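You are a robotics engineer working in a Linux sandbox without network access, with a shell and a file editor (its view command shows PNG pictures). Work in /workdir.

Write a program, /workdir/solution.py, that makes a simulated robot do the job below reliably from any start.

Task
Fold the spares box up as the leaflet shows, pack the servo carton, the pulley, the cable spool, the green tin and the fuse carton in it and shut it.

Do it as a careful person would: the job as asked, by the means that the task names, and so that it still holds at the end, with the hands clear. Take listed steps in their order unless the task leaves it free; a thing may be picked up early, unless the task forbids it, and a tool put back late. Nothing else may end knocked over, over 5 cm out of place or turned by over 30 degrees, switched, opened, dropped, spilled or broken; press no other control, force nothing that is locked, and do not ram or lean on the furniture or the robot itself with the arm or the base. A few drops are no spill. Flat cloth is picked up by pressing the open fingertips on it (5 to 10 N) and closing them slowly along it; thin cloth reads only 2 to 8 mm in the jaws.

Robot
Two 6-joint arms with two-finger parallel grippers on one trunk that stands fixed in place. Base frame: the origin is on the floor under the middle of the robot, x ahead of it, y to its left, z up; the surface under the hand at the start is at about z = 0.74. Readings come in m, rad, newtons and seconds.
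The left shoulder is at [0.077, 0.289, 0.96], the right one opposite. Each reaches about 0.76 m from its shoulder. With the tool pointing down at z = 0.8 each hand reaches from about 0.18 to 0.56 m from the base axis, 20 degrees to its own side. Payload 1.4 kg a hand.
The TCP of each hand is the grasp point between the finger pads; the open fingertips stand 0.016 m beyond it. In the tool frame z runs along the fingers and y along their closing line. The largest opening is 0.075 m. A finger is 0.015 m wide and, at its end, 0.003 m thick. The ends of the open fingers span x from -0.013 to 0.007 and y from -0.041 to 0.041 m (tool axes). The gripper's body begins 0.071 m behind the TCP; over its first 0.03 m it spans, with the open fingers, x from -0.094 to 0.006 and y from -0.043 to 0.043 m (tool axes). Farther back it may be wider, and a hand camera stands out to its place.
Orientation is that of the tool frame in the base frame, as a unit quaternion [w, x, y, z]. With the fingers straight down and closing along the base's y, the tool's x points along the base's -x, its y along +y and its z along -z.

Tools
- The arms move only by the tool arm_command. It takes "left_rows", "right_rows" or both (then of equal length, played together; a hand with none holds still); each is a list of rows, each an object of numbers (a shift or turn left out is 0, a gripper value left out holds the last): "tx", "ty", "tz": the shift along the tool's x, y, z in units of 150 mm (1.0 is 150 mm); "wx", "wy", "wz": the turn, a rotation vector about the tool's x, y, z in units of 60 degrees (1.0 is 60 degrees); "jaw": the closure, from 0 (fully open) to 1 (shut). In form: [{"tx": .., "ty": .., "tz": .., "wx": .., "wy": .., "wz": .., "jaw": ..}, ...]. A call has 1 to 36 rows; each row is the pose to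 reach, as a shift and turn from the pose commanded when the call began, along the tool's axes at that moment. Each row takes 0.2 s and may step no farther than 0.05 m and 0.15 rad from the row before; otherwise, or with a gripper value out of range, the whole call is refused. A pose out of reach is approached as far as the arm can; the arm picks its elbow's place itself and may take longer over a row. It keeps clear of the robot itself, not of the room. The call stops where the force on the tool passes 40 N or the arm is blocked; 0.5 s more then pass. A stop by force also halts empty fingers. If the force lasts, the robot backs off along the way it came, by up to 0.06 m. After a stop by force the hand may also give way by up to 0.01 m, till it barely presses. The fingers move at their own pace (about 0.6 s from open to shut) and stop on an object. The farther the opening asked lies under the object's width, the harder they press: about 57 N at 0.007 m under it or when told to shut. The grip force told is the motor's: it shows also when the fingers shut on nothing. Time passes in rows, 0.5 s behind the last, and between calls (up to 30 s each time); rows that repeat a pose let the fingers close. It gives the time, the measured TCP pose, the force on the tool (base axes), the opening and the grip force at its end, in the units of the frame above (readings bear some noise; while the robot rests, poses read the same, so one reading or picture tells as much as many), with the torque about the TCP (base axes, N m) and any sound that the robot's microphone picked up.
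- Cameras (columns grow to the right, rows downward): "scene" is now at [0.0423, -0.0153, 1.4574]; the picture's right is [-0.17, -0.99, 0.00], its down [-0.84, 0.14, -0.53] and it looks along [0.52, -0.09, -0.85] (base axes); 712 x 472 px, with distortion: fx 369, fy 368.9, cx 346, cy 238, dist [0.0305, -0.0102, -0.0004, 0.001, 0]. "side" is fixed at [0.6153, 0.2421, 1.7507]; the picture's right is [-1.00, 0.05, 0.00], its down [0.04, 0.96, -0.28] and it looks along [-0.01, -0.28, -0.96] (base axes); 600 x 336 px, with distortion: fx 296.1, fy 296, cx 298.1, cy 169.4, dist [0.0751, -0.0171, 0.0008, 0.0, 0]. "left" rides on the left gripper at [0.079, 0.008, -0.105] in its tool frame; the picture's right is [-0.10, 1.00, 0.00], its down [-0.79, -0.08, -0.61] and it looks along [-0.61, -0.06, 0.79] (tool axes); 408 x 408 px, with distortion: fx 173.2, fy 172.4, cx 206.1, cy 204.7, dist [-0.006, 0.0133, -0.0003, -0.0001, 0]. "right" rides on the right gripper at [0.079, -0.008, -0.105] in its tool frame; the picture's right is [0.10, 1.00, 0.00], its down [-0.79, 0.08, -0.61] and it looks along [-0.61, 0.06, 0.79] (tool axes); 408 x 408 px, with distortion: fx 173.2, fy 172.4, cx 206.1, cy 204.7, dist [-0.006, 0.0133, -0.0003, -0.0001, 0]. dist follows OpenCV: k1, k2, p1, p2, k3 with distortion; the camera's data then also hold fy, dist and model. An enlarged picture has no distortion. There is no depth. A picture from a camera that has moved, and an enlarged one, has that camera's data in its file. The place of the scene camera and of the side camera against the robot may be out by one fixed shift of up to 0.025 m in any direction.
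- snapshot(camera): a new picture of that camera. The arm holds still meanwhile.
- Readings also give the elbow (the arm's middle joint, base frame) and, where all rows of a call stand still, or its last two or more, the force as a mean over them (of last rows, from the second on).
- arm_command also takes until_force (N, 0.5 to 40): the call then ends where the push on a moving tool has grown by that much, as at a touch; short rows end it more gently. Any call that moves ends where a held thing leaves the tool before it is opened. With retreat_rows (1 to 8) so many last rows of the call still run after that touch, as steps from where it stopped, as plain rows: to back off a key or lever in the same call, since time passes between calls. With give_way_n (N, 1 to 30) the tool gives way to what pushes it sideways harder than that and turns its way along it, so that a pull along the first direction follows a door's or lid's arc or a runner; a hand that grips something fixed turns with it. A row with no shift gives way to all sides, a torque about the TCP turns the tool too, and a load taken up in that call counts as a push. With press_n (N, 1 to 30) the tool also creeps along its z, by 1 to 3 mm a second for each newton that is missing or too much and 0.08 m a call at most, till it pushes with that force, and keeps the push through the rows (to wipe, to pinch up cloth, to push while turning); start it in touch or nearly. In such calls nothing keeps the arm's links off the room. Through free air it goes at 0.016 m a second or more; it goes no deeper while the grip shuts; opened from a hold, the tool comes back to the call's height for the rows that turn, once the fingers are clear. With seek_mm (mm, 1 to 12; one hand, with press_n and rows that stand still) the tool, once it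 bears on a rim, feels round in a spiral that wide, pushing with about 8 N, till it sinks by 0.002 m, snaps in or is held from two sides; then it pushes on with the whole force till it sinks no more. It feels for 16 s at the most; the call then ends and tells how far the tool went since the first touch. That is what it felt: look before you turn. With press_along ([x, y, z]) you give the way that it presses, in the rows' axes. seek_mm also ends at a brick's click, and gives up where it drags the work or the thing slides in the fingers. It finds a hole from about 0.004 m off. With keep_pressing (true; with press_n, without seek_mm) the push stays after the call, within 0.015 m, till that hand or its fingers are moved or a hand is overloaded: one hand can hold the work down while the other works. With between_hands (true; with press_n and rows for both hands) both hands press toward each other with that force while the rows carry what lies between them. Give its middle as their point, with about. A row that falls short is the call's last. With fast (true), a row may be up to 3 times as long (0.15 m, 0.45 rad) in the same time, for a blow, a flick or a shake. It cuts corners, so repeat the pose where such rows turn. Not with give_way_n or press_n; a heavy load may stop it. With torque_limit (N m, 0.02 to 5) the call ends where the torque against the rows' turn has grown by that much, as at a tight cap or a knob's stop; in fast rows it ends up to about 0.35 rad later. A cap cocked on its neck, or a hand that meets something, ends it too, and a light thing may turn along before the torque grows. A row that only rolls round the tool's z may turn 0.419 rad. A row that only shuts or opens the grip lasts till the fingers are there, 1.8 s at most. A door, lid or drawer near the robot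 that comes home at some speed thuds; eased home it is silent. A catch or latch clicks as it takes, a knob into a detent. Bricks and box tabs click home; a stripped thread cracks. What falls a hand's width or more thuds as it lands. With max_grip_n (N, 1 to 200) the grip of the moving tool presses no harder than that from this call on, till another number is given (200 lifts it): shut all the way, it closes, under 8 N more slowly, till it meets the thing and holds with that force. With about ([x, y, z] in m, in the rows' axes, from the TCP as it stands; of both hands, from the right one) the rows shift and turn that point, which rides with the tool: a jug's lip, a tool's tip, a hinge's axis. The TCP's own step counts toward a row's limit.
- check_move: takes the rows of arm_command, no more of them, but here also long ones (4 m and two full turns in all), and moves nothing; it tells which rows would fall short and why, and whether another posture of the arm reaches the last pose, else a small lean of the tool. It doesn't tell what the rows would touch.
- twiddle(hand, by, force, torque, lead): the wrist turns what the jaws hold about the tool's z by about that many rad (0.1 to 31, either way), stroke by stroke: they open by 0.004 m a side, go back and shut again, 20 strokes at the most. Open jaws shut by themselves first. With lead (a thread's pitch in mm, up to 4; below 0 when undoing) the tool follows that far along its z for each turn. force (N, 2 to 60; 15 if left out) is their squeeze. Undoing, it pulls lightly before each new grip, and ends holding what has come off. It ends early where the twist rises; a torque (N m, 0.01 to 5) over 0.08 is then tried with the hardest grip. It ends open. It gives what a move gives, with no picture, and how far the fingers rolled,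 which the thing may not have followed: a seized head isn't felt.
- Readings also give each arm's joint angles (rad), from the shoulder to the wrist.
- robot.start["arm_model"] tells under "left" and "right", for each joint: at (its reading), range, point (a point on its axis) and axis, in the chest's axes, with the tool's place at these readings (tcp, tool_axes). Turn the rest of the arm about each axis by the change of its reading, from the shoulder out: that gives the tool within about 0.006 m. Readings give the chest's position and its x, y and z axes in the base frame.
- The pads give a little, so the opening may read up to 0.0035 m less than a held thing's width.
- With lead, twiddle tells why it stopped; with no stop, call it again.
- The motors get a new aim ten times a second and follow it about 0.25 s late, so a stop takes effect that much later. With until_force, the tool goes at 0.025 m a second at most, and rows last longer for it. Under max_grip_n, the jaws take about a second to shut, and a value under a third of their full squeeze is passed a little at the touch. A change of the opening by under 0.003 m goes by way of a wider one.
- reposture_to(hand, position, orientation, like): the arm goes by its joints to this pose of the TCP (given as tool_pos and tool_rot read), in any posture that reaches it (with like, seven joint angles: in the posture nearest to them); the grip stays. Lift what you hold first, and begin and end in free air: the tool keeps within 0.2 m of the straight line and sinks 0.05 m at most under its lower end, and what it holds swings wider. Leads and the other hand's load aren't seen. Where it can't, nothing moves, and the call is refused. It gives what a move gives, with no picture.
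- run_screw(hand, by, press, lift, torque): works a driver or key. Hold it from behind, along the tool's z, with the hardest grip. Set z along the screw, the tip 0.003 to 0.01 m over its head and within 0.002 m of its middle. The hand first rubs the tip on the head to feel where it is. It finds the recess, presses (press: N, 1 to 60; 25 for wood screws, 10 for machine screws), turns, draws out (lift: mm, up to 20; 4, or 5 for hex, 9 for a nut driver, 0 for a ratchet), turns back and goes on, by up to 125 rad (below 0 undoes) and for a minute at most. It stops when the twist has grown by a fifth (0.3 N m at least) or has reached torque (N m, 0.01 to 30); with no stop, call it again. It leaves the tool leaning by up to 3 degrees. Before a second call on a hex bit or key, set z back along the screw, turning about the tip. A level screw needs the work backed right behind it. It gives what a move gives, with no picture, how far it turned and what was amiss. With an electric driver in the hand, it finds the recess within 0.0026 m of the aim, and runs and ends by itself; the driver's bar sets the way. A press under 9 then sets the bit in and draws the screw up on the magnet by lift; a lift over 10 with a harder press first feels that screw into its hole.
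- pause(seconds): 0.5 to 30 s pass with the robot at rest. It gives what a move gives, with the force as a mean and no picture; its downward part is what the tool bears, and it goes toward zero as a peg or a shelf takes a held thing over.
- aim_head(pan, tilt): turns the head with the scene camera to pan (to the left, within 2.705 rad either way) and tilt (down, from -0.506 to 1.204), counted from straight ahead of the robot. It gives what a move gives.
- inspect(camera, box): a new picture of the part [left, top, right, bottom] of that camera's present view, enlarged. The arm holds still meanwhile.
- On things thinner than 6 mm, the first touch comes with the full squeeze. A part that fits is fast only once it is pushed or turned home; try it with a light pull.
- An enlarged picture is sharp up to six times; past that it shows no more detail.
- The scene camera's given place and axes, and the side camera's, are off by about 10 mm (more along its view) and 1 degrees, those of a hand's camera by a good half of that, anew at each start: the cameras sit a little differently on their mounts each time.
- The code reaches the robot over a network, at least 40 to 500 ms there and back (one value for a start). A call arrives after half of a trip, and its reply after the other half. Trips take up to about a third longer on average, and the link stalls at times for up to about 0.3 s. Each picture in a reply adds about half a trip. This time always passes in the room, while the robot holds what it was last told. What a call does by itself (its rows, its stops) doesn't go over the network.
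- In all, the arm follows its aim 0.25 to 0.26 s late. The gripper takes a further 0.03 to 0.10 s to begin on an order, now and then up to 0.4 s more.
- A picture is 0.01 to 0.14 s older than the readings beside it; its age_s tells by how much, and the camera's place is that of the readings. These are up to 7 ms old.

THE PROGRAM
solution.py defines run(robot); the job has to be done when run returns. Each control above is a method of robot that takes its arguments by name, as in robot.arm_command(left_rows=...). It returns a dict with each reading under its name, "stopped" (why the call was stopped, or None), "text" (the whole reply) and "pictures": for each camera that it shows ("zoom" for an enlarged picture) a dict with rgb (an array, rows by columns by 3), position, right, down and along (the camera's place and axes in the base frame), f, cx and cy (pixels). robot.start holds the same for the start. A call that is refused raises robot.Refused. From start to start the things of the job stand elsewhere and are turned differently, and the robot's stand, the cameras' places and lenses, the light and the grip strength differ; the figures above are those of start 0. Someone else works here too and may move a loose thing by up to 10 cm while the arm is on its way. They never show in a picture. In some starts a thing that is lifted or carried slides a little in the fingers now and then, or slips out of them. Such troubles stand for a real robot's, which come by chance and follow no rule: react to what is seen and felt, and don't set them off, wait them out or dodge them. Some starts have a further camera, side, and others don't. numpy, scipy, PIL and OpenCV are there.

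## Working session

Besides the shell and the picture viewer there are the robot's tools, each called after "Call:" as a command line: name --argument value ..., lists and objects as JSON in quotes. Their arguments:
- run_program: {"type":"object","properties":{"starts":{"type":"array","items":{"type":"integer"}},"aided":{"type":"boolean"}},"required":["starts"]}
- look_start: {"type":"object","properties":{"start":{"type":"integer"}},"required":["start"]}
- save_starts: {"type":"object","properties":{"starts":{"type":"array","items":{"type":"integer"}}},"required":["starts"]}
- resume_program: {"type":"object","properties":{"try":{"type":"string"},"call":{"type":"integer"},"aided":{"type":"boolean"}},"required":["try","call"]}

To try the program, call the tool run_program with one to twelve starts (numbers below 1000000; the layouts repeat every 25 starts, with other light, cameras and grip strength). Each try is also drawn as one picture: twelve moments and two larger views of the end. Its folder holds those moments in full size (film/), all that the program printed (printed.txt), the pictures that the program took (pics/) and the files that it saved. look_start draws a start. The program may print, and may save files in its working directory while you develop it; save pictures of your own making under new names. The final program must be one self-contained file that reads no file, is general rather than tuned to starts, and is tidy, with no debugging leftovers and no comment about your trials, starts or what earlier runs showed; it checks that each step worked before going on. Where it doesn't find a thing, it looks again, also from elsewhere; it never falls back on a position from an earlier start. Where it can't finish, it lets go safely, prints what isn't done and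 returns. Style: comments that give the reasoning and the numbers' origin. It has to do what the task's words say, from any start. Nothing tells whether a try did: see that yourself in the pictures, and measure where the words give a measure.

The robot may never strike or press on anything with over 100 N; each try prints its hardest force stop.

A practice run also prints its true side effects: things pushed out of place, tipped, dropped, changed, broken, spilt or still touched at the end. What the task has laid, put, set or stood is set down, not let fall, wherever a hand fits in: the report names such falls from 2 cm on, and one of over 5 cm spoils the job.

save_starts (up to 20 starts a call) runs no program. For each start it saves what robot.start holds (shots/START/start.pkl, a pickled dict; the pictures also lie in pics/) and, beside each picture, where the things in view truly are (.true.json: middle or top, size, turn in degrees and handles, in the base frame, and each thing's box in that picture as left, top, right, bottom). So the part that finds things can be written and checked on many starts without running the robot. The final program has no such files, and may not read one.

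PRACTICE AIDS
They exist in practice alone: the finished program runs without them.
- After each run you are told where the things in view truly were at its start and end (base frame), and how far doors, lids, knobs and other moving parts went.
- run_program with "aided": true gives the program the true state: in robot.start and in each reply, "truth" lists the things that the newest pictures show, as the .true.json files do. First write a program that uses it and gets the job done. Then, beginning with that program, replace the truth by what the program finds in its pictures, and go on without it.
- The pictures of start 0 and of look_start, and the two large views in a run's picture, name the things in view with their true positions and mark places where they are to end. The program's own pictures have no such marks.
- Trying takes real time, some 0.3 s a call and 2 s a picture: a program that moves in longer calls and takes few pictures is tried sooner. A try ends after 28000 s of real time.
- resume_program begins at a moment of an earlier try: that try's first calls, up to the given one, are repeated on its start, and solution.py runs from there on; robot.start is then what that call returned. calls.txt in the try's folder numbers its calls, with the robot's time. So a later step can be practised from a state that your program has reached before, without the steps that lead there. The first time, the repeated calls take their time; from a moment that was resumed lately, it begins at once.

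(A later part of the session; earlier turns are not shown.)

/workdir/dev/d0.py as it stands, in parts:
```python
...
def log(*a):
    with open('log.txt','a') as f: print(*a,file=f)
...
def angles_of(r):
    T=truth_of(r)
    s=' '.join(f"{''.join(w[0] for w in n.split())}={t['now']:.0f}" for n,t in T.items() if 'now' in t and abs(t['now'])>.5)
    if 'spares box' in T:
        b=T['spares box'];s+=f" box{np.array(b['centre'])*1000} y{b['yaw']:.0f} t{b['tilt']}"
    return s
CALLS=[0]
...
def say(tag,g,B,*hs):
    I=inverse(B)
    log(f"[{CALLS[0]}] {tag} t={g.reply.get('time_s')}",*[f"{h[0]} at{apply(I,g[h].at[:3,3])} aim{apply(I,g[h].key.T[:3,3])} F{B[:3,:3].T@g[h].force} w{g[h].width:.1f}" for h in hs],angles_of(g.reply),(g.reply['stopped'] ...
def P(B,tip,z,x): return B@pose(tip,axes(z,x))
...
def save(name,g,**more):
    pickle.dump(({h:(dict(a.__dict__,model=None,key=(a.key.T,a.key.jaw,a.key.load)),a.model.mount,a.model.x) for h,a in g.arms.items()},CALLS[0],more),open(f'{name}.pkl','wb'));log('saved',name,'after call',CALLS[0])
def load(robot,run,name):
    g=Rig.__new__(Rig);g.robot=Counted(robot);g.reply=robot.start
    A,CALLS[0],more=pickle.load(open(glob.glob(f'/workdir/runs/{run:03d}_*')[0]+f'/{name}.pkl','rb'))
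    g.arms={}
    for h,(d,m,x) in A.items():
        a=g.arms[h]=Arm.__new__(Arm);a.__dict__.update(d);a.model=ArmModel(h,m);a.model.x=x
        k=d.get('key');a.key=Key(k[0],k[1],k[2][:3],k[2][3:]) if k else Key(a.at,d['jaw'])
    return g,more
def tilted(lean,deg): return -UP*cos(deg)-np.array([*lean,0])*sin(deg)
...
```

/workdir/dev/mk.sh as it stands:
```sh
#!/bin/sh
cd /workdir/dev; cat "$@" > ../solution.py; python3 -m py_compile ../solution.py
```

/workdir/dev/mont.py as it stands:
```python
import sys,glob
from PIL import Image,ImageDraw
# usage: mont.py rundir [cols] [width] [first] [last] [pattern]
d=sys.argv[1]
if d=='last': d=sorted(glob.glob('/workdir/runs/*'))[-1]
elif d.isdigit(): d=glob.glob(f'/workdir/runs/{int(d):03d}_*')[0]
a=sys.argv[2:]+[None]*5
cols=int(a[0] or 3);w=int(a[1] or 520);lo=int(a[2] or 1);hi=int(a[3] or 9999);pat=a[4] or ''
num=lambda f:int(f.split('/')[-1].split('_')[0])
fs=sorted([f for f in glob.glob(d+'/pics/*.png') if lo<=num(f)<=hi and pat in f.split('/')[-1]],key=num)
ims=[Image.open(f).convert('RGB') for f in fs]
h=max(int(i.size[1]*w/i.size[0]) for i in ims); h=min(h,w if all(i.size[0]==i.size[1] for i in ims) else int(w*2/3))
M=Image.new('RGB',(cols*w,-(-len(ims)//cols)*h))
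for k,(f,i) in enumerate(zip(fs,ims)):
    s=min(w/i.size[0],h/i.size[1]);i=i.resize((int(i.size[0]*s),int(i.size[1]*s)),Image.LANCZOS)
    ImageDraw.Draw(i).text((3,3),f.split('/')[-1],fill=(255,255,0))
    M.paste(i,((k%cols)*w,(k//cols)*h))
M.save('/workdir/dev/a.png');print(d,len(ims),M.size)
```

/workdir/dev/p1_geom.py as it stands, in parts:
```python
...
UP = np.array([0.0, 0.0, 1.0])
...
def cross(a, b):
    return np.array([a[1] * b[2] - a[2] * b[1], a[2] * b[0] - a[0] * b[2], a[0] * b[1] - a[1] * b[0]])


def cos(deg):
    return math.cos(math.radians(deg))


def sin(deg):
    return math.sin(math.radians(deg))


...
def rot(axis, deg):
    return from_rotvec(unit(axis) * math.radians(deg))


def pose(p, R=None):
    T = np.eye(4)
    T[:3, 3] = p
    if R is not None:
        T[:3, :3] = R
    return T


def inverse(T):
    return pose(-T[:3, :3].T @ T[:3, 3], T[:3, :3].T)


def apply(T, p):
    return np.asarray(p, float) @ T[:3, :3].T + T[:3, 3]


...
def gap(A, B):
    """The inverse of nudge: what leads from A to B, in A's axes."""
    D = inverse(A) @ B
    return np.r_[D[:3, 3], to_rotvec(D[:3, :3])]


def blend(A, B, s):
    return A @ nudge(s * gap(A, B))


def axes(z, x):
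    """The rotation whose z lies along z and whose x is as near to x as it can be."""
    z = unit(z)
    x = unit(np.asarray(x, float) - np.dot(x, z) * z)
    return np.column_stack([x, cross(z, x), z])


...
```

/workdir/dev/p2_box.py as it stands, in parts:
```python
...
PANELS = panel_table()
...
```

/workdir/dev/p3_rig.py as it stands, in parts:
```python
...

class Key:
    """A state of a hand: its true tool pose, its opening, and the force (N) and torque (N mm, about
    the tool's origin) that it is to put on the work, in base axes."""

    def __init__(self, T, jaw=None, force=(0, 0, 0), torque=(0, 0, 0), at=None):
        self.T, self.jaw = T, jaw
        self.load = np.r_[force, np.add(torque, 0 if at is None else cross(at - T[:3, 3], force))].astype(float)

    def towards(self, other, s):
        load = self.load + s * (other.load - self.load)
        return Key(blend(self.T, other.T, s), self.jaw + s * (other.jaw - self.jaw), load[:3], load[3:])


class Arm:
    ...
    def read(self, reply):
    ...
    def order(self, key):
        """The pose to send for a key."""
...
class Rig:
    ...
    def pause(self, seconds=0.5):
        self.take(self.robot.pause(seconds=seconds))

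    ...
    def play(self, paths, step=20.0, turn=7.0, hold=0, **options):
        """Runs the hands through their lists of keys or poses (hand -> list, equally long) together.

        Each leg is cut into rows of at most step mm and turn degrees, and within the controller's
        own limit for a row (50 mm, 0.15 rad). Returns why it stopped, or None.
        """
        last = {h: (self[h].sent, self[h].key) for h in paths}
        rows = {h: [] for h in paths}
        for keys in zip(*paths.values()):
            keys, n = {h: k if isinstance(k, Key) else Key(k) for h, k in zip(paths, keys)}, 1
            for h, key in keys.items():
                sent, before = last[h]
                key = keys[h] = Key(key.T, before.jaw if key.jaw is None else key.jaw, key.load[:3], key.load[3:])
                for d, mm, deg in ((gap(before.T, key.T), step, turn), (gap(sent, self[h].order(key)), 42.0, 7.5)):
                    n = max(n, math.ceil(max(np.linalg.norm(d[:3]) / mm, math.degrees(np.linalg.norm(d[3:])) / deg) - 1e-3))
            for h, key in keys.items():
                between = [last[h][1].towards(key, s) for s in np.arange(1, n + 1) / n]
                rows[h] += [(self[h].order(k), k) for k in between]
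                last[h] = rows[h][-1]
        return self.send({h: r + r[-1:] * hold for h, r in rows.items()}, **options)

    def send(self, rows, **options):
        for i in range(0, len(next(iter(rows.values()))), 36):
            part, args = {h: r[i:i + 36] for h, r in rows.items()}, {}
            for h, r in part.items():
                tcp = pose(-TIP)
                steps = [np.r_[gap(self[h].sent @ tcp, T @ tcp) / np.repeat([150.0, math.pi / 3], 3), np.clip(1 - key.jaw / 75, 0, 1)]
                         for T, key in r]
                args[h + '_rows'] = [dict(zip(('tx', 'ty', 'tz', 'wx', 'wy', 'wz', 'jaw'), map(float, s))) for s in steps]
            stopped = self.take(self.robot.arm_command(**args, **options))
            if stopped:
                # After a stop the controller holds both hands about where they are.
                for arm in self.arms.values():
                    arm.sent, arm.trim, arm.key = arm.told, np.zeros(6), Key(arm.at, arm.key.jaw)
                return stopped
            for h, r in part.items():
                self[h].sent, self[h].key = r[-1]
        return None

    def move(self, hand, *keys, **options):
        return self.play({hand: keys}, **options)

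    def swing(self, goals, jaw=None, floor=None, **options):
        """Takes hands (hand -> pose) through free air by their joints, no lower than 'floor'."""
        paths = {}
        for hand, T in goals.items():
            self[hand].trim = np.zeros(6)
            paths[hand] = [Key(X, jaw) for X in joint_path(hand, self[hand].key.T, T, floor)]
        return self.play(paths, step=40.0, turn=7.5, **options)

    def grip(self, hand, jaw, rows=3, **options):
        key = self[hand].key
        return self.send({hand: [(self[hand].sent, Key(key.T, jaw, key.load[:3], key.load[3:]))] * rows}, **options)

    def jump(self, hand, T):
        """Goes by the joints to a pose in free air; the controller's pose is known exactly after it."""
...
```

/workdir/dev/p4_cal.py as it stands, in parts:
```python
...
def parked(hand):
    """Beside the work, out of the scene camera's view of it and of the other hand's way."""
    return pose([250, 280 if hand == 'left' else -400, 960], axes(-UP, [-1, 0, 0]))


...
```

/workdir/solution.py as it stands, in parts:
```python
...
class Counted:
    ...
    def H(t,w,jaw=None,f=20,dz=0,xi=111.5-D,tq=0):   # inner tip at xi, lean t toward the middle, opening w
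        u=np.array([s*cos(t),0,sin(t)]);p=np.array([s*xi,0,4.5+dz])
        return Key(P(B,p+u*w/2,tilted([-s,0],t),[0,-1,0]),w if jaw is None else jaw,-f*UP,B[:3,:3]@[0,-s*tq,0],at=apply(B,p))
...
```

Call:
resume_program --try "009_start16" --call 39 --aided true

```text
start 16: the program ran to its end; ended at 108 s after 24 calls; force stops 0; side effects: spares box is still touched; picture: runs/016_start16/film.png
truly, at the start (base frame, m): spares box middle [0.343, 0.111, 0.741], turned -84.0 degrees; servo carton middle [0.406, 0.399, 0.757], turned 139.0 degrees; spares box inside top [0.345, 0.112, 0.743], turned -84.0 degrees; pulley middle [0.334, 0.469, 0.756], turned 139.0 degrees; cable spool middle [0.473, 0.474, 0.756], turned 139.0 degrees; green tin middle [0.412, 0.559, 0.756], turned 139.0 degrees; fuse carton middle [0.526, 0.551, 0.755], turned 139.0 degrees; spares box right front ear middle [0.257, -0.033, 0.741], turned to -0.0 degrees (shut 90.0, open 0.0); spares box front wall middle [0.244, 0.1, 0.741], turned to -0.0 degrees (shut 90.0, open 0.0); spares box wall top middle [0.219, 0.098, 0.741], turned to -0.0 degrees (shut 90.0, open 0.0); spares box inner wall middle [0.193, 0.095, 0.741], turned to -0.0 degrees (shut 90.0, open 0.0); spares box right side middle [0.358, -0.022, 0.741], turned to 0.0 degrees (shut 90.0, open 0.0); spares tray middle [0.432, 0.503, 0.746], turned 139.0 degrees; spares box left side middle [0.328, 0.245, 0.741], turned to 0.0 degrees (shut 90.0, open 0.0); spares box right back ear middle [0.456, -0.011, 0.741], turned to 0.0 degrees (shut 90.0, open 0.0); spares box back wall middle [0.442, 0.122, 0.741], turned to -0.0 degrees (shut 90.0, open 0.0)
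truly, at the end (base frame, m): spares box middle [0.343, 0.114, 0.741], turned -84.0 degrees; servo carton middle [0.406, 0.399, 0.757], turned 139.0 degrees; spares box inside top [0.345, 0.114, 0.743], turned -84.0 degrees; pulley middle [0.334, 0.469, 0.756], turned 139.0 degrees; cable spool middle [0.473, 0.474, 0.756], turned 139.0 degrees; green tin middle [0.412, 0.559, 0.756], turned 139.0 degrees; fuse carton middle [0.526, 0.551, 0.755], turned 139.0 degrees; spares box left side middle [0.328, 0.247, 0.747], turned to 15.0 degrees (shut 90.0, open 0.0); spares box left back ear middle [0.427, 0.257, 0.747], turned to 0.1 degrees (shut 90.0, open 0.0); spares box left front ear middle [0.227, 0.236, 0.747], turned to 0.0 degrees (shut 90.0, open 0.0); spares box back wall middle [0.442, 0.125, 0.741], turned to 0.1 degrees (shut 90.0, open 0.0); spares box front wall middle [0.244, 0.103, 0.742], turned to 0.0 degrees (shut 90.0, open 0.0); spares box wall top middle [0.219, 0.101, 0.742], turned to -0.0 degrees (shut 90.0, open 0.0); spares box inner wall middle [0.193, 0.098, 0.742], turned to -0.0 degrees (shut 90.0, open 0.0); spares box left lid wing middle [0.524, 0.259, 0.742], turned to 0.1 degrees (shut 90.0, open 0.0); spares box lid middle [0.535, 0.135, 0.742], turned to -0.1 degrees (shut 90.0, open 0.0)
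truly, parts that move: spares box right front ear turns from 90 (shut) to 0 (open) degrees: -0 at the start, -0 to -0 on the way, -0 at the end; spares box front wall turns from 90 (shut) to 0 (open) degrees: -0 at the start, -0 to -0 on the way, 0 at the end; spares box wall top turns from 90 (shut) to 0 (open) degrees: -0 at the start, -0 to -0 on the way, -0 at the end; spares box inner wall turns from 90 (shut) to 0 (open) degrees: -0 at the start, -0 to -0 on the way, -0 at the end; spares box right side turns from 90 (shut) to 0 (open) degrees: 0 at the start, 0 to 0 on the way, 0 at the end; spares box left side turns from 90 (shut) to 0 (open) degrees: 0 at the start, 0 to 39.1 on the way, 15 at the end; spares box right back ear turns from 90 (shut) to 0 (open) degrees: 0 at the start, 0 to 0 on the way, 0 at the end; spares box back wall turns from 90 (shut) to 0 (open) degrees: -0 at the start, -0 to 0.1 on the way, 0.1 at the end
```

```bash
cd /workdir; cat $(ls -d runs/* | tail -1)/log.txt; python3 dev/mont.py last 3 390 50 999 zoom
```

```text
42 near in [-89.8   2.1   6.5] out [-165.     2.1    4.4] w 75.2 F [-1.1  0.   0.9] Tq [-17.6  22.2  10. ]  box[343. 111. 741.] y-84 t0 
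43 down in [-91.7   2.1   3.8] out [-166.9    2.1    2.2] w 75.2 F [-0.5  0.5 18.6] Tq [ -75.7 -736.2  -10. ]  box[343. 111. 741.] y-84 t0 
45 grip in [-92.1   1.7   3.9] out [-157.1    1.7    1.9] w 65.0 F [-0.7  0.5 19.7] Tq [ -80.7 -433.6   50. ]  box[343. 112. 741.] y-84 t0 
46 t18 in [-90.6   2.2   4.5] out [-150.4    2.1   23.4] w 62.7 F [-2.3 -0.8 19.7] Tq [  -5.7 -653.7   20. ] ls=29 box[343. 112. 741.] y-84 t0 
48 rest in [-92.5   2.1   4. ] out [-166.9    2.5    5.5] w 74.4 F [-1.   0.5 19.8] Tq [ -27.2 -751.9   40. ] ls=9 box[343. 112. 741.] y-84 t0 
50 w60 in [-92.3   1.9   4.1] out [-157.     1.9    4.6] w 64.7 F [-1.7 -0.7 20.1] Tq [ -89.8 -684.2   30. ] ls=9 box[343. 113. 741.] y-84 t0 
51 w50 in [-92.1   1.8   3.9] out [-156.6    2.     5.7] w 64.5 F [-2.2  1.2 19.4] Tq [ -76.4 -655.6   30. ] ls=11 box[343. 113. 741.] y-84 t0 
52 w40 in [-91.7   2.    4. ] out [-156.2    2.1    6.6] w 64.5 F [-4.5  0.1 21.9] Tq [ -91.  -694.1   80. ] ls=12 box[343. 113. 741.] y-84 t0 
53 w30 in [-91.1   1.8   4.3] out [-155.1    2.     8.2] w 64.1 F [-4.1  1.4 21.4] Tq [ -48.9 -678.9   80. ] ls=14 box[343. 113. 741.] y-84 t0 
54 w24 in [-90.5   2.    4.3] out [-154.4    2.     8.5] w 64.0 F [-6.3  2.3 22.4] Tq [ -62.3 -707.5  150. ] ls=15 box[343. 113. 741.] y-84 t0 
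56 rest in [-94.6   2.4   4.1] out [-169.3    2.6    6.7] w 74.8 F [-0.7  0.4 18.5] Tq [-102.7 -622.3   40. ] ls=11 box[343. 113. 741.] y-84 t0 
57 t10 in [-90.2   1.8   4.1] out [-151.5    1.7   18.6] w 63.0 F [-5.4  0.4 24. ] Tq [  53.9 -660.7  180. ] ls=25 box[343. 114. 741.] y-84 t0 
59 rest in [-94.9   2.5   4.5] out [-155.5    2.3   17.6] w 62.0 F [-0.8 -0.2 20.5] Tq [  32.2 -587.7  120. ] ls=23 box[343. 114. 741.] y-84 t0 
60 t20 in [-91.8   1.7   4.1] out [-145.8    1.8   27.5] w 58.9 F [-4.4  1.2 21.5] Tq [ -73.8 -374.    30. ] ls=39 box[343. 114. 741.] y-84 t0 
62 rest in [-94.8   2.5   4.5] out [-150.9    2.5   26.5] w 60.2 F [ 0.1  0.7 20.4] Tq [ -25.8 -480.2   30. ] ls=15 box[343. 114. 741.] y-84 t0 
63 later in [-94.8   2.3   4.5] out [-150.1    2.4   26. ] w 59.3 F [-0.2  0.6 19.7] Tq [ -44.5 -468.     0. ] ls=15 box[343. 114. 741.] y-84 t0 
saved a after call 63
/workdir/runs/016_start16 6 (1170, 780)
```

View /workdir/dev/a.png

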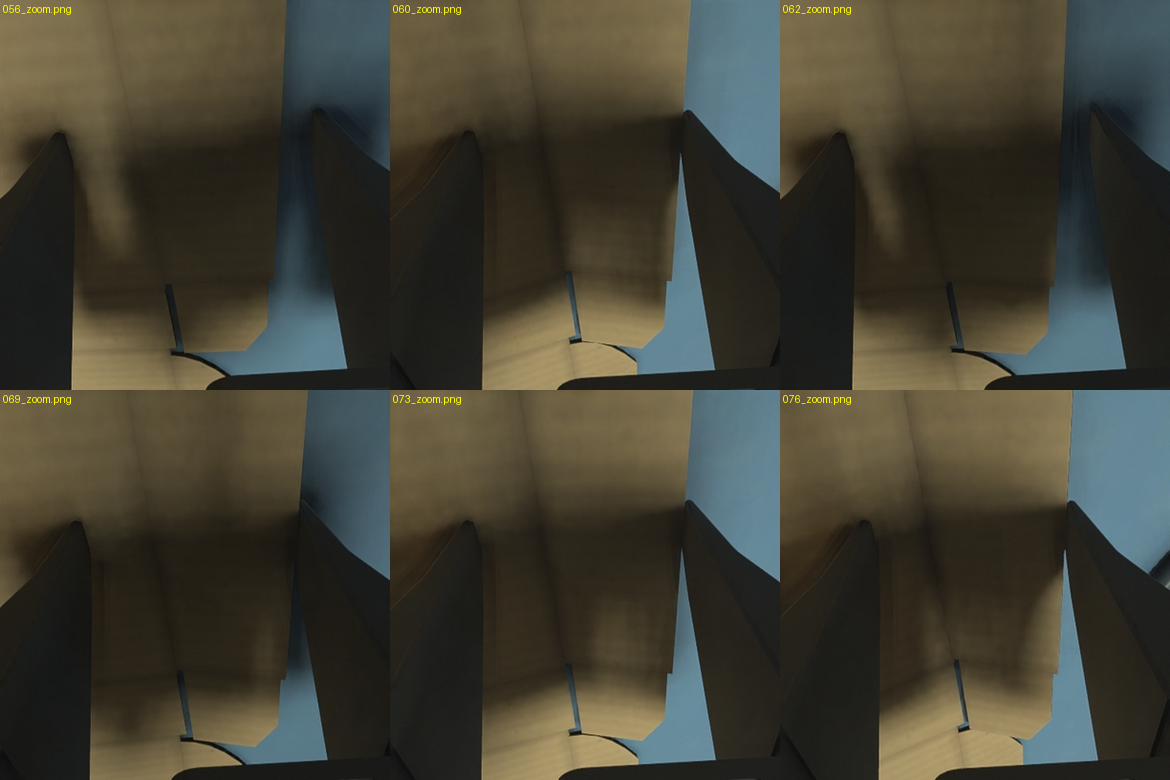

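```bash
cd /workdir/dev; cat > e2.py <<'EOF'
def run(robot):
    g,m=load(robot,16,'a');B=m['B']@pose([-3,0,0]);s=-1;h='left'
    R=B[:3,:3]
    def V():
        r=g.robot.snapshot(camera=h);g.reply=dict(g.reply,truth=r['truth'])
    g.grip(h,75);g.move(h,Key(g[h].at,75));g.move(h,pose([0,0,50])@g[h].key.T)
    g.move(h,Key(P(B,[-175,0,50],tilted([s,0],35),[0,-1,0]),0))
    T=P(B,[30,0,4],tilted([1,0],25),[0,-1,0])
    g.swing({'right':pose([0,0,30])@T},0);g.move('right',T,Key(T,0,-15*UP),step=8)
    def K(a,r=36,f=0,lean=None):
        lean=max(35-a*.2,10) if lean is None else lean
        n=np.array([-s*sin(a),0,cos(a)])
        p=np.array([s*(111.5+r*cos(a)),0,1.5+r*sin(a)])-3.5*n+[0,0,2]
        return Key(P(B,p,tilted([s,0],lean),[0,-1,0]),0,f*R@n)
    g.move(h,Key(P(B,[-170,0,3],tilted([s,0],35),[0,-1,0]),0),step=10);g.move(h,Key(P(B,[-150,0,3],tilted([s,0],35),[0,-1,0]),0),step=5);say('under',g,B,h);V()
    at=20
    for a in (60,90,110,125,140):
        g.move(h,*[K(b,f=4) for b in np.linspace(at,a,5)],step=8,hold=1);say(f'a{a}',g,B,h)
        if a in(90,140):V()
        at=a-50
        g.move(h,K(a-25),K(at),step=8,hold=1);say(f'rest',g,B,h)
    g.pause(20);say('later',g,B,h);V()
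    save('a',g,B=B)
EOF
./mk.sh p1_geom.py p2_box.py p3_rig.py p4_cal.py d0.py e2.py
```

```text
(no output)
```

Call:
resume_program --try "016_start16" --call 63 --aided true

```text
start 16: the program crashed; ended at 113 s after 5 calls; force stops 0; side effects: none; picture: runs/017_start16/film.png
truly, at the start (base frame, m): spares box middle [0.343, 0.111, 0.741], turned -84.0 degrees; servo carton middle [0.406, 0.399, 0.757], turned 139.0 degrees; spares box inside top [0.345, 0.112, 0.743], turned -84.0 degrees; pulley middle [0.334, 0.469, 0.756], turned 139.0 degrees; cable spool middle [0.473, 0.474, 0.756], turned 139.0 degrees; green tin middle [0.412, 0.559, 0.756], turned 139.0 degrees; fuse carton middle [0.526, 0.551, 0.755], turned 139.0 degrees; spares box right front ear middle [0.257, -0.033, 0.741], turned to -0.0 degrees (shut 90.0, open 0.0); spares box front wall middle [0.244, 0.1, 0.741], turned to -0.0 degrees (shut 90.0, open 0.0); spares box wall top middle [0.219, 0.098, 0.741], turned to -0.0 degrees (shut 90.0, open 0.0); spares box inner wall middle [0.193, 0.095, 0.741], turned to -0.0 degrees (shut 90.0, open 0.0); spares box right side middle [0.358, -0.022, 0.741], turned to 0.0 degrees (shut 90.0, open 0.0); spares tray middle [0.432, 0.503, 0.746], turned 139.0 degrees; spares box left side middle [0.328, 0.245, 0.741], turned to 0.0 degrees (shut 90.0, open 0.0); spares box right back ear middle [0.456, -0.011, 0.741], turned to 0.0 degrees (shut 90.0, open 0.0); spares box back wall middle [0.442, 0.122, 0.741], turned to -0.0 degrees (shut 90.0, open 0.0)
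truly, at the end (base frame, m): spares box middle [0.343, 0.115, 0.741], turned -84.0 degrees; servo carton middle [0.406, 0.399, 0.757], turned 139.0 degrees; spares box inside top [0.345, 0.115, 0.743], turned -84.0 degrees; pulley middle [0.334, 0.469, 0.756], turned 139.0 degrees; cable spool middle [0.473, 0.474, 0.756], turned 139.0 degrees; green tin middle [0.412, 0.559, 0.756], turned 139.0 degrees; fuse carton middle [0.526, 0.551, 0.755], turned 139.0 degrees; spares box left side middle [0.328, 0.248, 0.745], turned to 9.6 degrees (shut 90.0, open 0.0); spares box left back ear middle [0.426, 0.259, 0.745], turned to 0.1 degrees (shut 90.0, open 0.0); spares box left front ear middle [0.227, 0.237, 0.745], turned to 0.0 degrees (shut 90.0, open 0.0); spares box left lid wing middle [0.524, 0.26, 0.742], turned to 0.0 degrees (shut 90.0, open 0.0); spares box back wall middle [0.442, 0.126, 0.742], turned to 0.1 degrees (shut 90.0, open 0.0); spares box front wall middle [0.244, 0.104, 0.742], turned to 0.0 degrees (shut 90.0, open 0.0); spares box wall top middle [0.219, 0.101, 0.742], turned to -0.0 degrees (shut 90.0, open 0.0); spares tray middle [0.432, 0.503, 0.746], turned 139.0 degrees; spares box inner wall middle [0.194, 0.098, 0.742], turned to -0.0 degrees (shut 90.0, open 0.0)
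truly, parts that move: spares box right front ear turns from 90 (shut) to 0 (open) degrees: -0 at the start, -0 to -0 on the way, -0 at the end; spares box front wall turns from 90 (shut) to 0 (open) degrees: -0 at the start, -0 to -0 on the way, 0 at the end; spares box wall top turns from 90 (shut) to 0 (open) degrees: -0 at the start, -0 to -0 on the way, -0 at the end; spares box inner wall turns from 90 (shut) to 0 (open) degrees: -0 at the start, -0 to -0 on the way, -0 at the end; spares box right side turns from 90 (shut) to 0 (open) degrees: 0 at the start, 0 to 0 on the way, 0 at the end; spares box left side turns from 90 (shut) to 0 (open) degrees: 0 at the start, 0 to 28.9 on the way, 9.6 at the end; spares box right back ear turns from 90 (shut) to 0 (open) degrees: 0 at the start, 0 to 0 on the way, 0 at the end; spares box back wall turns from 90 (shut) to 0 (open) degrees: -0 at the start, -0 to 0.1 on the way, 0.1 at the end
Traceback (most recent call last):
  File "solution.py", line 854, in run
    g.swing({'right':pose([0,0,30])@T},0);g.move('right',T,Key(T,0,-15*UP),step=8)
    ~~~~~~~^^^^^^^^^^^^^^^^^^^^^^^^^^^^^^
  File "solution.py", line 622, in swing
    return self.play(paths, step=40.0, turn=7.5, **options)
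           ~~~~~~~~~^^^^^^^^^^^^^^^^^^^^^^^^^^^^^^^^^^^^^^^
  File "solution.py", line 593, in play
    return self.send({h: r + r[-1:] * hold for h, r in rows.items()}, **options)
           ~~~~~~~~~^^^^^^^^^^^^^^^^^^^^^^^^^^^^^^^^^^^^^^^^^^^^^^^^^^^^^^^^^^^^
  File "solution.py", line 840, in send2
    o=_send(s,rows,**k)
  File "solution.py", line 603, in send
    stopped = self.take(self.robot.arm_command(**args, **options))
                        ~~~~~~~~~~~~~~~~~~~~~~^^^^^^^^^^^^^^^^^^^
  File "solution.py", line 803, in f
    CALLS[0]+=1;r=getattr(s.r,n)(**k)
                  ~~~~~~~~~~~~~~^^^^^
Refused: row 1 steps farther than a row can; nothing moved
```

```bash
cd /workdir; cat $(ls -d runs/* | tail -1)/log.txt; python3 dev/mont.py last 4 390 64 999 left; tail -3 $(ls -d runs/* | tail -1)/calls.txt | cut -c1-200
```

```text
65 109.2 s arm_command
66 110.4 s arm_command
67 113.2 s arm_commandcat: runs/017_start16/log.txt: No such file or directory
Traceback (most recent call last):
  File "/workdir/dev/mont.py", line 12, in <module>
    h=max(int(i.size[1]*w/i.size[0]) for i in ims); h=min(h,w if all(i.size[0]==i.size[1] for i in ims) else int(w*2/3))
ValueError: max() iterable argument is empty
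```

```bash
cd /workdir/dev; python3 - <<'EOF'
s=open('p3_rig.py').read()
a=s.index("        last = {h: (self[h].sent, self[h].key) for h in paths}");b=s.index("    def send(self")
s=s[:a]+'''        rows = {h: [(self[h].sent, self[h].key)] for h in paths}
        for keys in zip(*paths.values()):
            keys = [k if isinstance(k, Key) else Key(k) for k in keys]
            legs = {h: (rows[h][-1][1], k.with_jaw(rows[h][-1][1].jaw if k.jaw is None else k.jaw)) for h, k in zip(paths, keys)}
            for s in fractions([(a.T, b.T) for a, b in legs.values()], step, turn):
                goals = {h: a.towards(b, s) for h, (a, b) in legs.items()}
                ends = {h: (rows[h][-1][0], self[h].order(key)) for h, key in goals.items()}
                for part in fractions(ends.values(), 46.0, 8.4):
                    for h, (a, b) in ends.items():
                        rows[h].append((blend(a, b, part), goals[h]))
        return self.send({h: r[1:] + r[-1:] * hold for h, r in rows.items()}, **options)

'''+s[b:]
s=s.replace('''class Key:''','''def fractions(legs, mm, deg):
    """Equal parts that cut every leg (a pair of poses) into steps no longer than these."""
    steps = [gap(a, b) for a, b in legs]
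    n = max(1, *(math.ceil(max(np.linalg.norm(d[:3]) / mm, math.degrees(np.linalg.norm(d[3:])) / deg) - 1e-3) for d in steps))
    return np.arange(1, n + 1) / n


class Key:''')
s=s.replace('''    def towards(self''','''    def with_jaw(self, jaw):
        return Key(self.T, jaw, self.load[:3], self.load[3:])

    def towards(self''')
s=s.replace('''        key = self[hand].key
        return self.send({hand: [(self[hand].sent, Key(key.T, jaw, key.load[:3], key.load[3:]))] * rows}, **options)''','''        return self.send({hand: [(self[hand].sent, self[hand].key.with_jaw(jaw))] * rows}, **options)''')
open('p3_rig.py','w').write(s)
EOF
./mk.sh p1_geom.py p2_box.py p3_rig.py p4_cal.py d0.py e2.py
```

```text
(no output)
```

Call:
resume_program --try "016_start16" --call 63 --aided true

```text
start 16: the program ran to its end; ended at 165 s after 23 calls; force stops 0; side effects: spares box is still touched; spares box left side is still touched; picture: runs/018_start16/film.png
truly, at the start (base frame, m): spares box middle [0.343, 0.111, 0.741], turned -84.0 degrees; servo carton middle [0.406, 0.399, 0.757], turned 139.0 degrees; spares box inside top [0.345, 0.112, 0.743], turned -84.0 degrees; pulley middle [0.334, 0.469, 0.756], turned 139.0 degrees; cable spool middle [0.473, 0.474, 0.756], turned 139.0 degrees; green tin middle [0.412, 0.559, 0.756], turned 139.0 degrees; fuse carton middle [0.526, 0.551, 0.755], turned 139.0 degrees; spares box right front ear middle [0.257, -0.033, 0.741], turned to -0.0 degrees (shut 90.0, open 0.0); spares box front wall middle [0.244, 0.1, 0.741], turned to -0.0 degrees (shut 90.0, open 0.0); spares box wall top middle [0.219, 0.098, 0.741], turned to -0.0 degrees (shut 90.0, open 0.0); spares box inner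 wall middle [0.193, 0.095, 0.741], turned to -0.0 degrees (shut 90.0, open 0.0); spares box right side middle [0.358, -0.022, 0.741], turned to 0.0 degrees (shut 90.0, open 0.0); spares tray middle [0.432, 0.503, 0.746], turned 139.0 degrees; spares box left side middle [0.328, 0.245, 0.741], turned to 0.0 degrees (shut 90.0, open 0.0); spares box right back ear middle [0.456, -0.011, 0.741], turned to 0.0 degrees (shut 90.0, open 0.0); spares box back wall middle [0.442, 0.122, 0.741], turned to -0.0 degrees (shut 90.0, open 0.0)
truly, at the end (base frame, m): spares box middle [0.343, 0.115, 0.741], turned -83.0 degrees; servo carton middle [0.406, 0.399, 0.757], turned 139.0 degrees; spares box inside top [0.345, 0.115, 0.743], turned -83.0 degrees; pulley middle [0.334, 0.469, 0.756], turned 139.0 degrees; cable spool middle [0.473, 0.474, 0.756], turned 139.0 degrees; green tin middle [0.412, 0.559, 0.756], turned 139.0 degrees; fuse carton middle [0.526, 0.551, 0.755], turned 139.0 degrees; spares box left side middle [0.33, 0.227, 0.764], turned to 85.3 degrees (shut 90.0, open 0.0); spares box right back ear middle [0.457, -0.007, 0.742], turned to 0.1 degrees (shut 90.0, open 0.0); spares box right side middle [0.359, -0.019, 0.742], turned to 0.1 degrees (shut 90.0, open 0.0); spares box back wall middle [0.442, 0.126, 0.741], turned to 0.1 degrees (shut 90.0, open 0.0); spares box left back ear middle [0.428, 0.239, 0.764], turned to -0.4 degrees (shut 90.0, open 0.0); spares box left front ear middle [0.229, 0.216, 0.764], turned to -0.4 degrees (shut 90.0, open 0.0); spares box right lid wing middle [0.553, 0.014, 0.741], turned to 0.0 degrees (shut 90.0, open 0.0); spares box lid middle [0.535, 0.137, 0.742], turned to -0.1 degrees (shut 90.0, open 0.0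); spares box front wall middle [0.245, 0.103, 0.742], turned to 0.0 degrees (shut 90.0, open 0.0)
truly, parts that move: spares box right front ear turns from 90 (shut) to 0 (open) degrees: -0 at the start, -0 to -0 on the way, 0 at the end; spares box front wall turns from 90 (shut) to 0 (open) degrees: -0 at the start, -0 to -0 on the way, 0 at the end; spares box wall top turns from 90 (shut) to 0 (open) degrees: -0 at the start, -0 to -0 on the way, -0 at the end; spares box inner wall turns from 90 (shut) to 0 (open) degrees: -0 at the start, -0 to -0 on the way, -0 at the end; spares box right side turns from 90 (shut) to 0 (open) degrees: 0 at the start, 0 to 0.1 on the way, 0.1 at the end; spares box left side turns from 90 (shut) to 0 (open) degrees: 0 at the start, 0 to 134.4 on the way, 85.3 at the end; spares box right back ear turns from 90 (shut) to 0 (open) degrees: 0 at the start, 0 to 0.1 on the way, 0.1 at the end; spares box back wall turns from 90 (shut) to 0 (open) degrees: -0 at the start, -0 to 0.1 on the way, 0.1 at the end
```

```bash
cd /workdir; cat $(ls -d runs/* | tail -1)/log.txt; python3 dev/mont.py last 4 390 76 999 left
```

```text
[71] under t=122.7 l at[-156.7    4.9    5.4] aim[-150.   -0.    3.] F[-3.4  0.1  3.3] w0.4 ls=10 box[343. 115. 741.] y-84 t0 
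[73] a60 t=124.9 l at[-142.9    3.7   31.7] aim[-132.5    0.    32.9] F[-7.5 -1.8 -0.4] w0.1 ls=46 box[343. 115. 741.] y-84 t0 
[74] rest t=126.5 l at[-154.4    3.2    5.6] aim[-147.6   -0.     6.3] F[-1.1 -0.6  1. ] w0.3 ls=14 box[343. 115. 741.] y-83 t0 
[75] a90 t=129.1 l at[-114.6    3.2   40.2] aim[-115.     0.    39.5] F[-3.3  0.9  1.5] w0.2 ls=89 box[343. 115. 741.] y-83 t0 
[77] rest t=130.9 l at[-144.7    1.1   23.8] aim[-141.3    0.    24. ] F[ 0.7 -2.   0.9] w0.5 ls=46 box[343. 115. 741.] y-83 t0 
[78] a110 t=133.6 l at[-105.2    0.1   37. ] aim[-102.5   -0.    38.5] F[-4.7  0.3  0.8] w0.1 ls=104 box[343. 115. 741.] y-83 t0 
[79] rest t=135.2 l at[-133.9    0.3   32.7] aim[-132.5    0.    32.9] F[-1.  -0.5 -0.6] w0.5 ls=63 box[343. 115. 741.] y-83 t0 
[80] a125 t=137.8 l at[-96.3  -0.1  34.5] aim[-93.7   0.   35. ] F[-3.7 -1.5  1.9] w0.2 ls=120 box[343. 115. 741.] y-83 t0 
[81] rest t=139.5 l at[-127.2   -0.    36.1] aim[-124.2    0.    37.4] F[-0.4 -0.8  0.7] w0.4 ls=74 box[343. 115. 741.] y-83 t0 
[82] a140 t=142.1 l at[-88.6  -0.5  30.1] aim[-86.2   0.   29.3] F[-3.2 -0.4  3.4] w0.2 ls=134 box[343. 115. 741.] y-83 t0 
[84] rest t=143.9 l at[-118.6   -0.    38.7] aim[-115.    -0.    39.5] F[-0.1  0.9 -0.1] w0.6 ls=86 box[343. 115. 741.] y-83 t0 
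[85] later t=164.5 l at[-118.7   -0.1   38.5] aim[-115.    -0.    39.5] F[-0.3  0.6 -0.5] w0.6 ls=85 box[343. 115. 741.] y-83 t0 
saved a after call 86
/workdir/runs/018_start16 4 (1560, 390)
```

```bash
cd /workdir/dev; cat > e2.py <<'EOF'
def run(robot):
    g,m=load(robot,18,'a');B=m['B'];s=-1;h='left'
    R=B[:3,:3]
    def V():
        r=g.robot.snapshot(camera=h);g.reply=dict(g.reply,truth=r['truth'])
    def K(a,r=36,f=0,lean=None):
        lean=max(35-a*.2,5) if lean is None else lean
        n=np.array([-s*sin(a),0,cos(a)])
        p=np.array([s*(111.5+r*cos(a)),0,1.5+r*sin(a)])-3.5*n+[0,0,2]
        return Key(P(B,p,tilted([s,0],lean),[0,-1,0]),0,f*R@n)
    V()
    g.move(h,K(70),K(50),step=8,hold=1);say('rest',g,B,h)
    for a,wait in ((140,0),(140,20),(155,0),(170,0),(170,10)):
        g.move(h,*[K(b,f=4) for b in np.linspace(70,a,5)],step=12,hold=1);say(f'a{a} wait{wait}',g,B,h)
        if wait:g.pause(wait);say('held',g,B,h)
        g.move(h,*[K(b) for b in np.linspace(a,55,5)[1:]],step=14,hold=1);say(f'rest',g,B,h)
    g.pause(20);say('later',g,B,h);V()
    save('a',g,B=B)
EOF
./mk.sh p1_geom.py p2_box.py p3_rig.py p4_cal.py d0.py e2.py
```

```text
(no output)
```

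Call:
resume_program --try "018_start16" --call 86 --aided true

```text
start 16: the program ran to its end; ended at 241 s after 16 calls; force stops 0; side effects: spares box is still touched; picture: runs/019_start16/film.png
truly, at the start (base frame, m): spares box middle [0.343, 0.111, 0.741], turned -84.0 degrees; servo carton middle [0.406, 0.399, 0.757], turned 139.0 degrees; spares box inside top [0.345, 0.112, 0.743], turned -84.0 degrees; pulley middle [0.334, 0.469, 0.756], turned 139.0 degrees; cable spool middle [0.473, 0.474, 0.756], turned 139.0 degrees; green tin middle [0.412, 0.559, 0.756], turned 139.0 degrees; fuse carton middle [0.526, 0.551, 0.755], turned 139.0 degrees; spares box right front ear middle [0.257, -0.033, 0.741], turned to -0.0 degrees (shut 90.0, open 0.0); spares box front wall middle [0.244, 0.1, 0.741], turned to -0.0 degrees (shut 90.0, open 0.0); spares box wall top middle [0.219, 0.098, 0.741], turned to -0.0 degrees (shut 90.0, open 0.0); spares box inner wall middle [0.193, 0.095, 0.741], turned to -0.0 degrees (shut 90.0, open 0.0); spares box right side middle [0.358, -0.022, 0.741], turned to 0.0 degrees (shut 90.0, open 0.0); spares tray middle [0.432, 0.503, 0.746], turned 139.0 degrees; spares box left side middle [0.328, 0.245, 0.741], turned to 0.0 degrees (shut 90.0, open 0.0); spares box right back ear middle [0.456, -0.011, 0.741], turned to 0.0 degrees (shut 90.0, open 0.0); spares box back wall middle [0.442, 0.122, 0.741], turned to -0.0 degrees (shut 90.0, open 0.0)
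truly, at the end (base frame, m): spares box middle [0.344, 0.115, 0.741], turned -83.0 degrees; servo carton middle [0.406, 0.399, 0.757], turned 139.0 degrees; spares box inside top [0.346, 0.115, 0.743], turned -83.0 degrees; pulley middle [0.334, 0.469, 0.756], turned 139.0 degrees; cable spool middle [0.473, 0.474, 0.756], turned 139.0 degrees; green tin middle [0.412, 0.559, 0.756], turned 139.0 degrees; fuse carton middle [0.526, 0.551, 0.755], turned 139.0 degrees; spares box left side middle [0.331, 0.227, 0.764], turned to 87.0 degrees (shut 90.0, open 0.0); spares box right back ear middle [0.458, -0.007, 0.742], turned to 0.1 degrees (shut 90.0, open 0.0); spares box right side middle [0.36, -0.018, 0.742], turned to 0.1 degrees (shut 90.0, open 0.0); spares box back wall middle [0.443, 0.126, 0.741], turned to 0.1 degrees (shut 90.0, open 0.0); spares box left back ear middle [0.428, 0.244, 0.764], turned to -12.5 degrees (shut 90.0, open 0.0); spares box left front ear middle [0.23, 0.221, 0.764], turned to -12.5 degrees (shut 90.0, open 0.0); spares box right lid wing middle [0.553, 0.014, 0.742], turned to 0.0 degrees (shut 90.0, open 0.0); spares box lid middle [0.536, 0.137, 0.742], turned to -0.1 degrees (shut 90.0, open 0.0); spares box right front ear middle [0.259, -0.03, 0.742], turned to -0.0 degrees (shut 90.0, open 0.0)
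truly, parts that move: spares box right front ear turns from 90 (shut) to 0 (open) degrees: -0 at the start, -0 to -0 on the way, -0 at the end; spares box front wall turns from 90 (shut) to 0 (open) degrees: -0 at the start, -0 to -0 on the way, 0 at the end; spares box wall top turns from 90 (shut) to 0 (open) degrees: -0 at the start, -0 to -0 on the way, -0 at the end; spares box inner wall turns from 90 (shut) to 0 (open) degrees: -0 at the start, -0 to -0 on the way, -0 at the end; spares box right side turns from 90 (shut) to 0 (open) degrees: 0 at the start, 0 to 0.1 on the way, 0.1 at the end; spares box left side turns from 90 (shut) to 0 (open) degrees: 0 at the start, 0 to 146.1 on the way, 87 at the end; spares box right back ear turns from 90 (shut) to 0 (open) degrees: 0 at the start, 0 to 0.1 on the way, 0.1 at the end; spares box back wall turns from 90 (shut) to 0 (open) degrees: -0 at the start, -0 to 0.1 on the way, 0.1 at the end
```

```bash
cd /workdir; cat $(ls -d runs/* | tail -1)/log.txt
```

```text
[88] rest t=166.6 l at[-138.7   -0.3   29.9] aim[-137.3    0.    28.8] F[ 0.2 -0.1  0.7] w0.6 ls=69 lbe=-1 lfe=-1 box[344. 115. 741.] y-83 t0 
[89] a140 wait0 t=168.6 l at[-88.6  -1.1  29.4] aim[-86.2   0.   29.3] F[-4.3 -0.9  3.5] w0.4 ls=135 lbe=-2 lfe=-2 box[344. 115. 741.] y-83 t0 
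[90] rest t=170.3 l at[-135.     1.4   31.8] aim[-135.   -0.   31.] F[ 0.6 -1.6  1.3] w0.4 ls=72 lbe=-1 lfe=-1 box[344. 115. 741.] y-83 t0 
[91] a140 wait20 t=172.1 l at[-86.    0.6  31.5] aim[-86.2   0.   29.3] F[-2.8 -1.   3.7] w0.2 ls=136 lbe=-3 lfe=-3 box[344. 115. 741.] y-83 t0 
[92] held t=192.7 l at[-85.9   0.7  31.5] aim[-86.2   0.   29.3] F[-3.3 -0.8  3.3] w0.2 ls=136 lbe=-3 lfe=-3 box[344. 115. 741.] y-83 t0 
[93] rest t=194.4 l at[-135.1    0.9   31.8] aim[-135.   -0.   31.] F[-0.7 -0.5  0.1] w0.8 ls=81 lbe=-1 lfe=-1 box[344. 115. 741.] y-83 t0 
[94] a155 wait0 t=197.0 l at[-85.2  -0.6  29.1] aim[-80.4   0.   21.9] F[-1.6 -1.1  8. ] w0.2 ls=139 lbe=-8 lfe=-8 box[344. 115. 741.] y-83 t0 
[95] rest t=199.4 l at[-135.2    0.9   32.3] aim[-135.   -0.   31.] F[ 0.4  0.1 -0.6] w0.5 ls=82 lbe=-1 lfe=-1 box[344. 115. 741.] y-83 t0 
[96] a170 wait0 t=202.1 l at[-82.5  -0.3  26.6] aim[-76.7   0.   13.2] F[-2.8 -0.8 13.6] w0.4 ls=143 lbe=-18 lfe=-18 box[344. 115. 741.] y-83 t0 
[97] rest t=204.5 l at[-135.4    1.1   31.9] aim[-135.   -0.   31.] F[-0.3  0.   0.5] w0.5 ls=83 lbe=-5 lfe=-5 box[344. 115. 741.] y-83 t0 
[98] a170 wait10 t=207.2 l at[-83.   -0.3  25.9] aim[-76.7   0.   13.2] F[-3.  -0.9 13.5] w0.4 ls=144 lbe=-21 lfe=-21 box[344. 115. 741.] y-83 t0 
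[99] held t=217.8 l at[-82.2  -0.1  24.7] aim[-76.7   0.   13.2] F[-2.7 -0.6 10.8] w0.4 ls=146 lbe=-28 lfe=-28 box[344. 115. 741.] y-83 t0 
[100] rest t=220.2 l at[-134.8    0.7   32.7] aim[-135.    0.   31.] F[ 0.2 -0.5 -0.3] w0.5 ls=87 lbe=-13 lfe=-12 box[344. 115. 741.] y-83 t0 
[101] later t=240.8 l at[-134.9    0.4   32.4] aim[-135.    0.   31.] F[0.1 0.  0.3] w0.5 ls=87 lbe=-12 lfe=-12 box[344. 115. 741.] y-83 t0 
saved a after call 102
```

```bash
cd /workdir
cd dev; cat > e3.py <<'EOF'
def hinge_frame(B,name,along=0.):
    _,p,away,_=PANELS[name];a=np.array([*away,0.]);y=cross(UP,a)
    return B@pose(np.array([*p,0.])+along*np.abs(y),np.column_stack([a,y,UP]))
def straddle(F,flip,d,t,w,jaw=None,press=20,dz=0,pitch=0):
    p=apply(F,[-d,0,4.5+dz]);R=F[:3,:3]@rot([0,-1,0],t)@rot([1,0,0],pitch)@axes(-UP,[0,flip,0])
    u=F[:3,:3]@[cos(t),0,sin(t)]
    return Key(pose(p+u*w/2,R),w if jaw is None else jaw,-press*UP,at=p)
def span(r,d,t,h0=0):
    # opening at which the pad, h0 above its tip, meets the edge
    return d*cos(t)+math.sqrt(max(0,r*r-(d*sin(t)+h0)**2))
def peek(g,h):
    r=g.robot.inspect(camera=h,box=[120,110,300,290]);g.reply=dict(g.reply,truth=r['truth'])
def S(g,h,F,flip,tag):
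    T=inverse(F)@g[h].at;w=g[h].width
    log(CALLS[0],tag,'t',g.reply['time_s'],'in',apply(T,[0,-flip*w/2,0]),'out',apply(T,[0,flip*w/2,0]),'w %.1f'%w,'F',F[:3,:3].T@g[h].force,angles_of(g.reply),g.reply['stopped'] or '')
def width_at(d,t,a): return (d*sin(a)+3)/sin(a-t)
EOF
cat > e2.py <<'EOF'
def run(robot):
    g,m=load(robot,9,'cal');B=m['B']
    h='left';g.jump(h,parked(h))
    for name,along,flip,r,d,rests in (('left wing',190,1,36.2,32,[0]),('right side',0,-1,45,24,[0,27])):
        F=hinge_frame(B,name,along);H=lambda *a,**k:straddle(F,flip,d,*a,**k);T=45
        g.swing({h:H(-2,75,dz=30).T},75);g.move(h,H(-2,75,press=0),H(-2,75,press=10),H(-2,75),step=8,hold=1);peek(g,h);S(g,h,F,flip,'down')
        for a0 in rests:
            h0=r*sin(a0)
            g.move(h,H(-2,span(r,d,0,h0),span(r,d,0,h0)-6),hold=3,max_grip_n=14);S(g,h,F,flip,'grip')
            g.move(h,*[H(t,span(r,d,t,h0),span(r,d,t,h0)-6) for t in (2,6,10,15,20,25,30,35,40,T)]);S(g,h,F,flip,'tilt');peek(g,h)
            if a0!=rests[-1]: g.move(h,H(T,75),H(-2,75),hold=1);S(g,h,F,flip,'rest')
        for a,wait in ((135,0),(160,0),(160,10),(160,20),(160,30)) if 'wing' in name else ((135,0),(135,30),(135,30)):
            w=width_at(d,T,a)
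            g.move(h,H(T,w,w-1),step=4,hold=2);S(g,h,F,flip,f'a{a} {wait}')
            if wait: g.pause(wait)
            if wait==10: peek(g,h)
            g.move(h,H(T,75),step=6,hold=1);S(g,h,F,flip,'rest')
        g.move(h,H(15,75),H(15,75,press=0),H(15,75,press=0,dz=70));S(g,h,F,flip,'away');peek(g,h)
    save('a',g,B=B)
EOF
./mk.sh p1_geom.py p2_box.py p3_rig.py p4_cal.py d0.py e3.py e2.py
```

```text
(no output)
```

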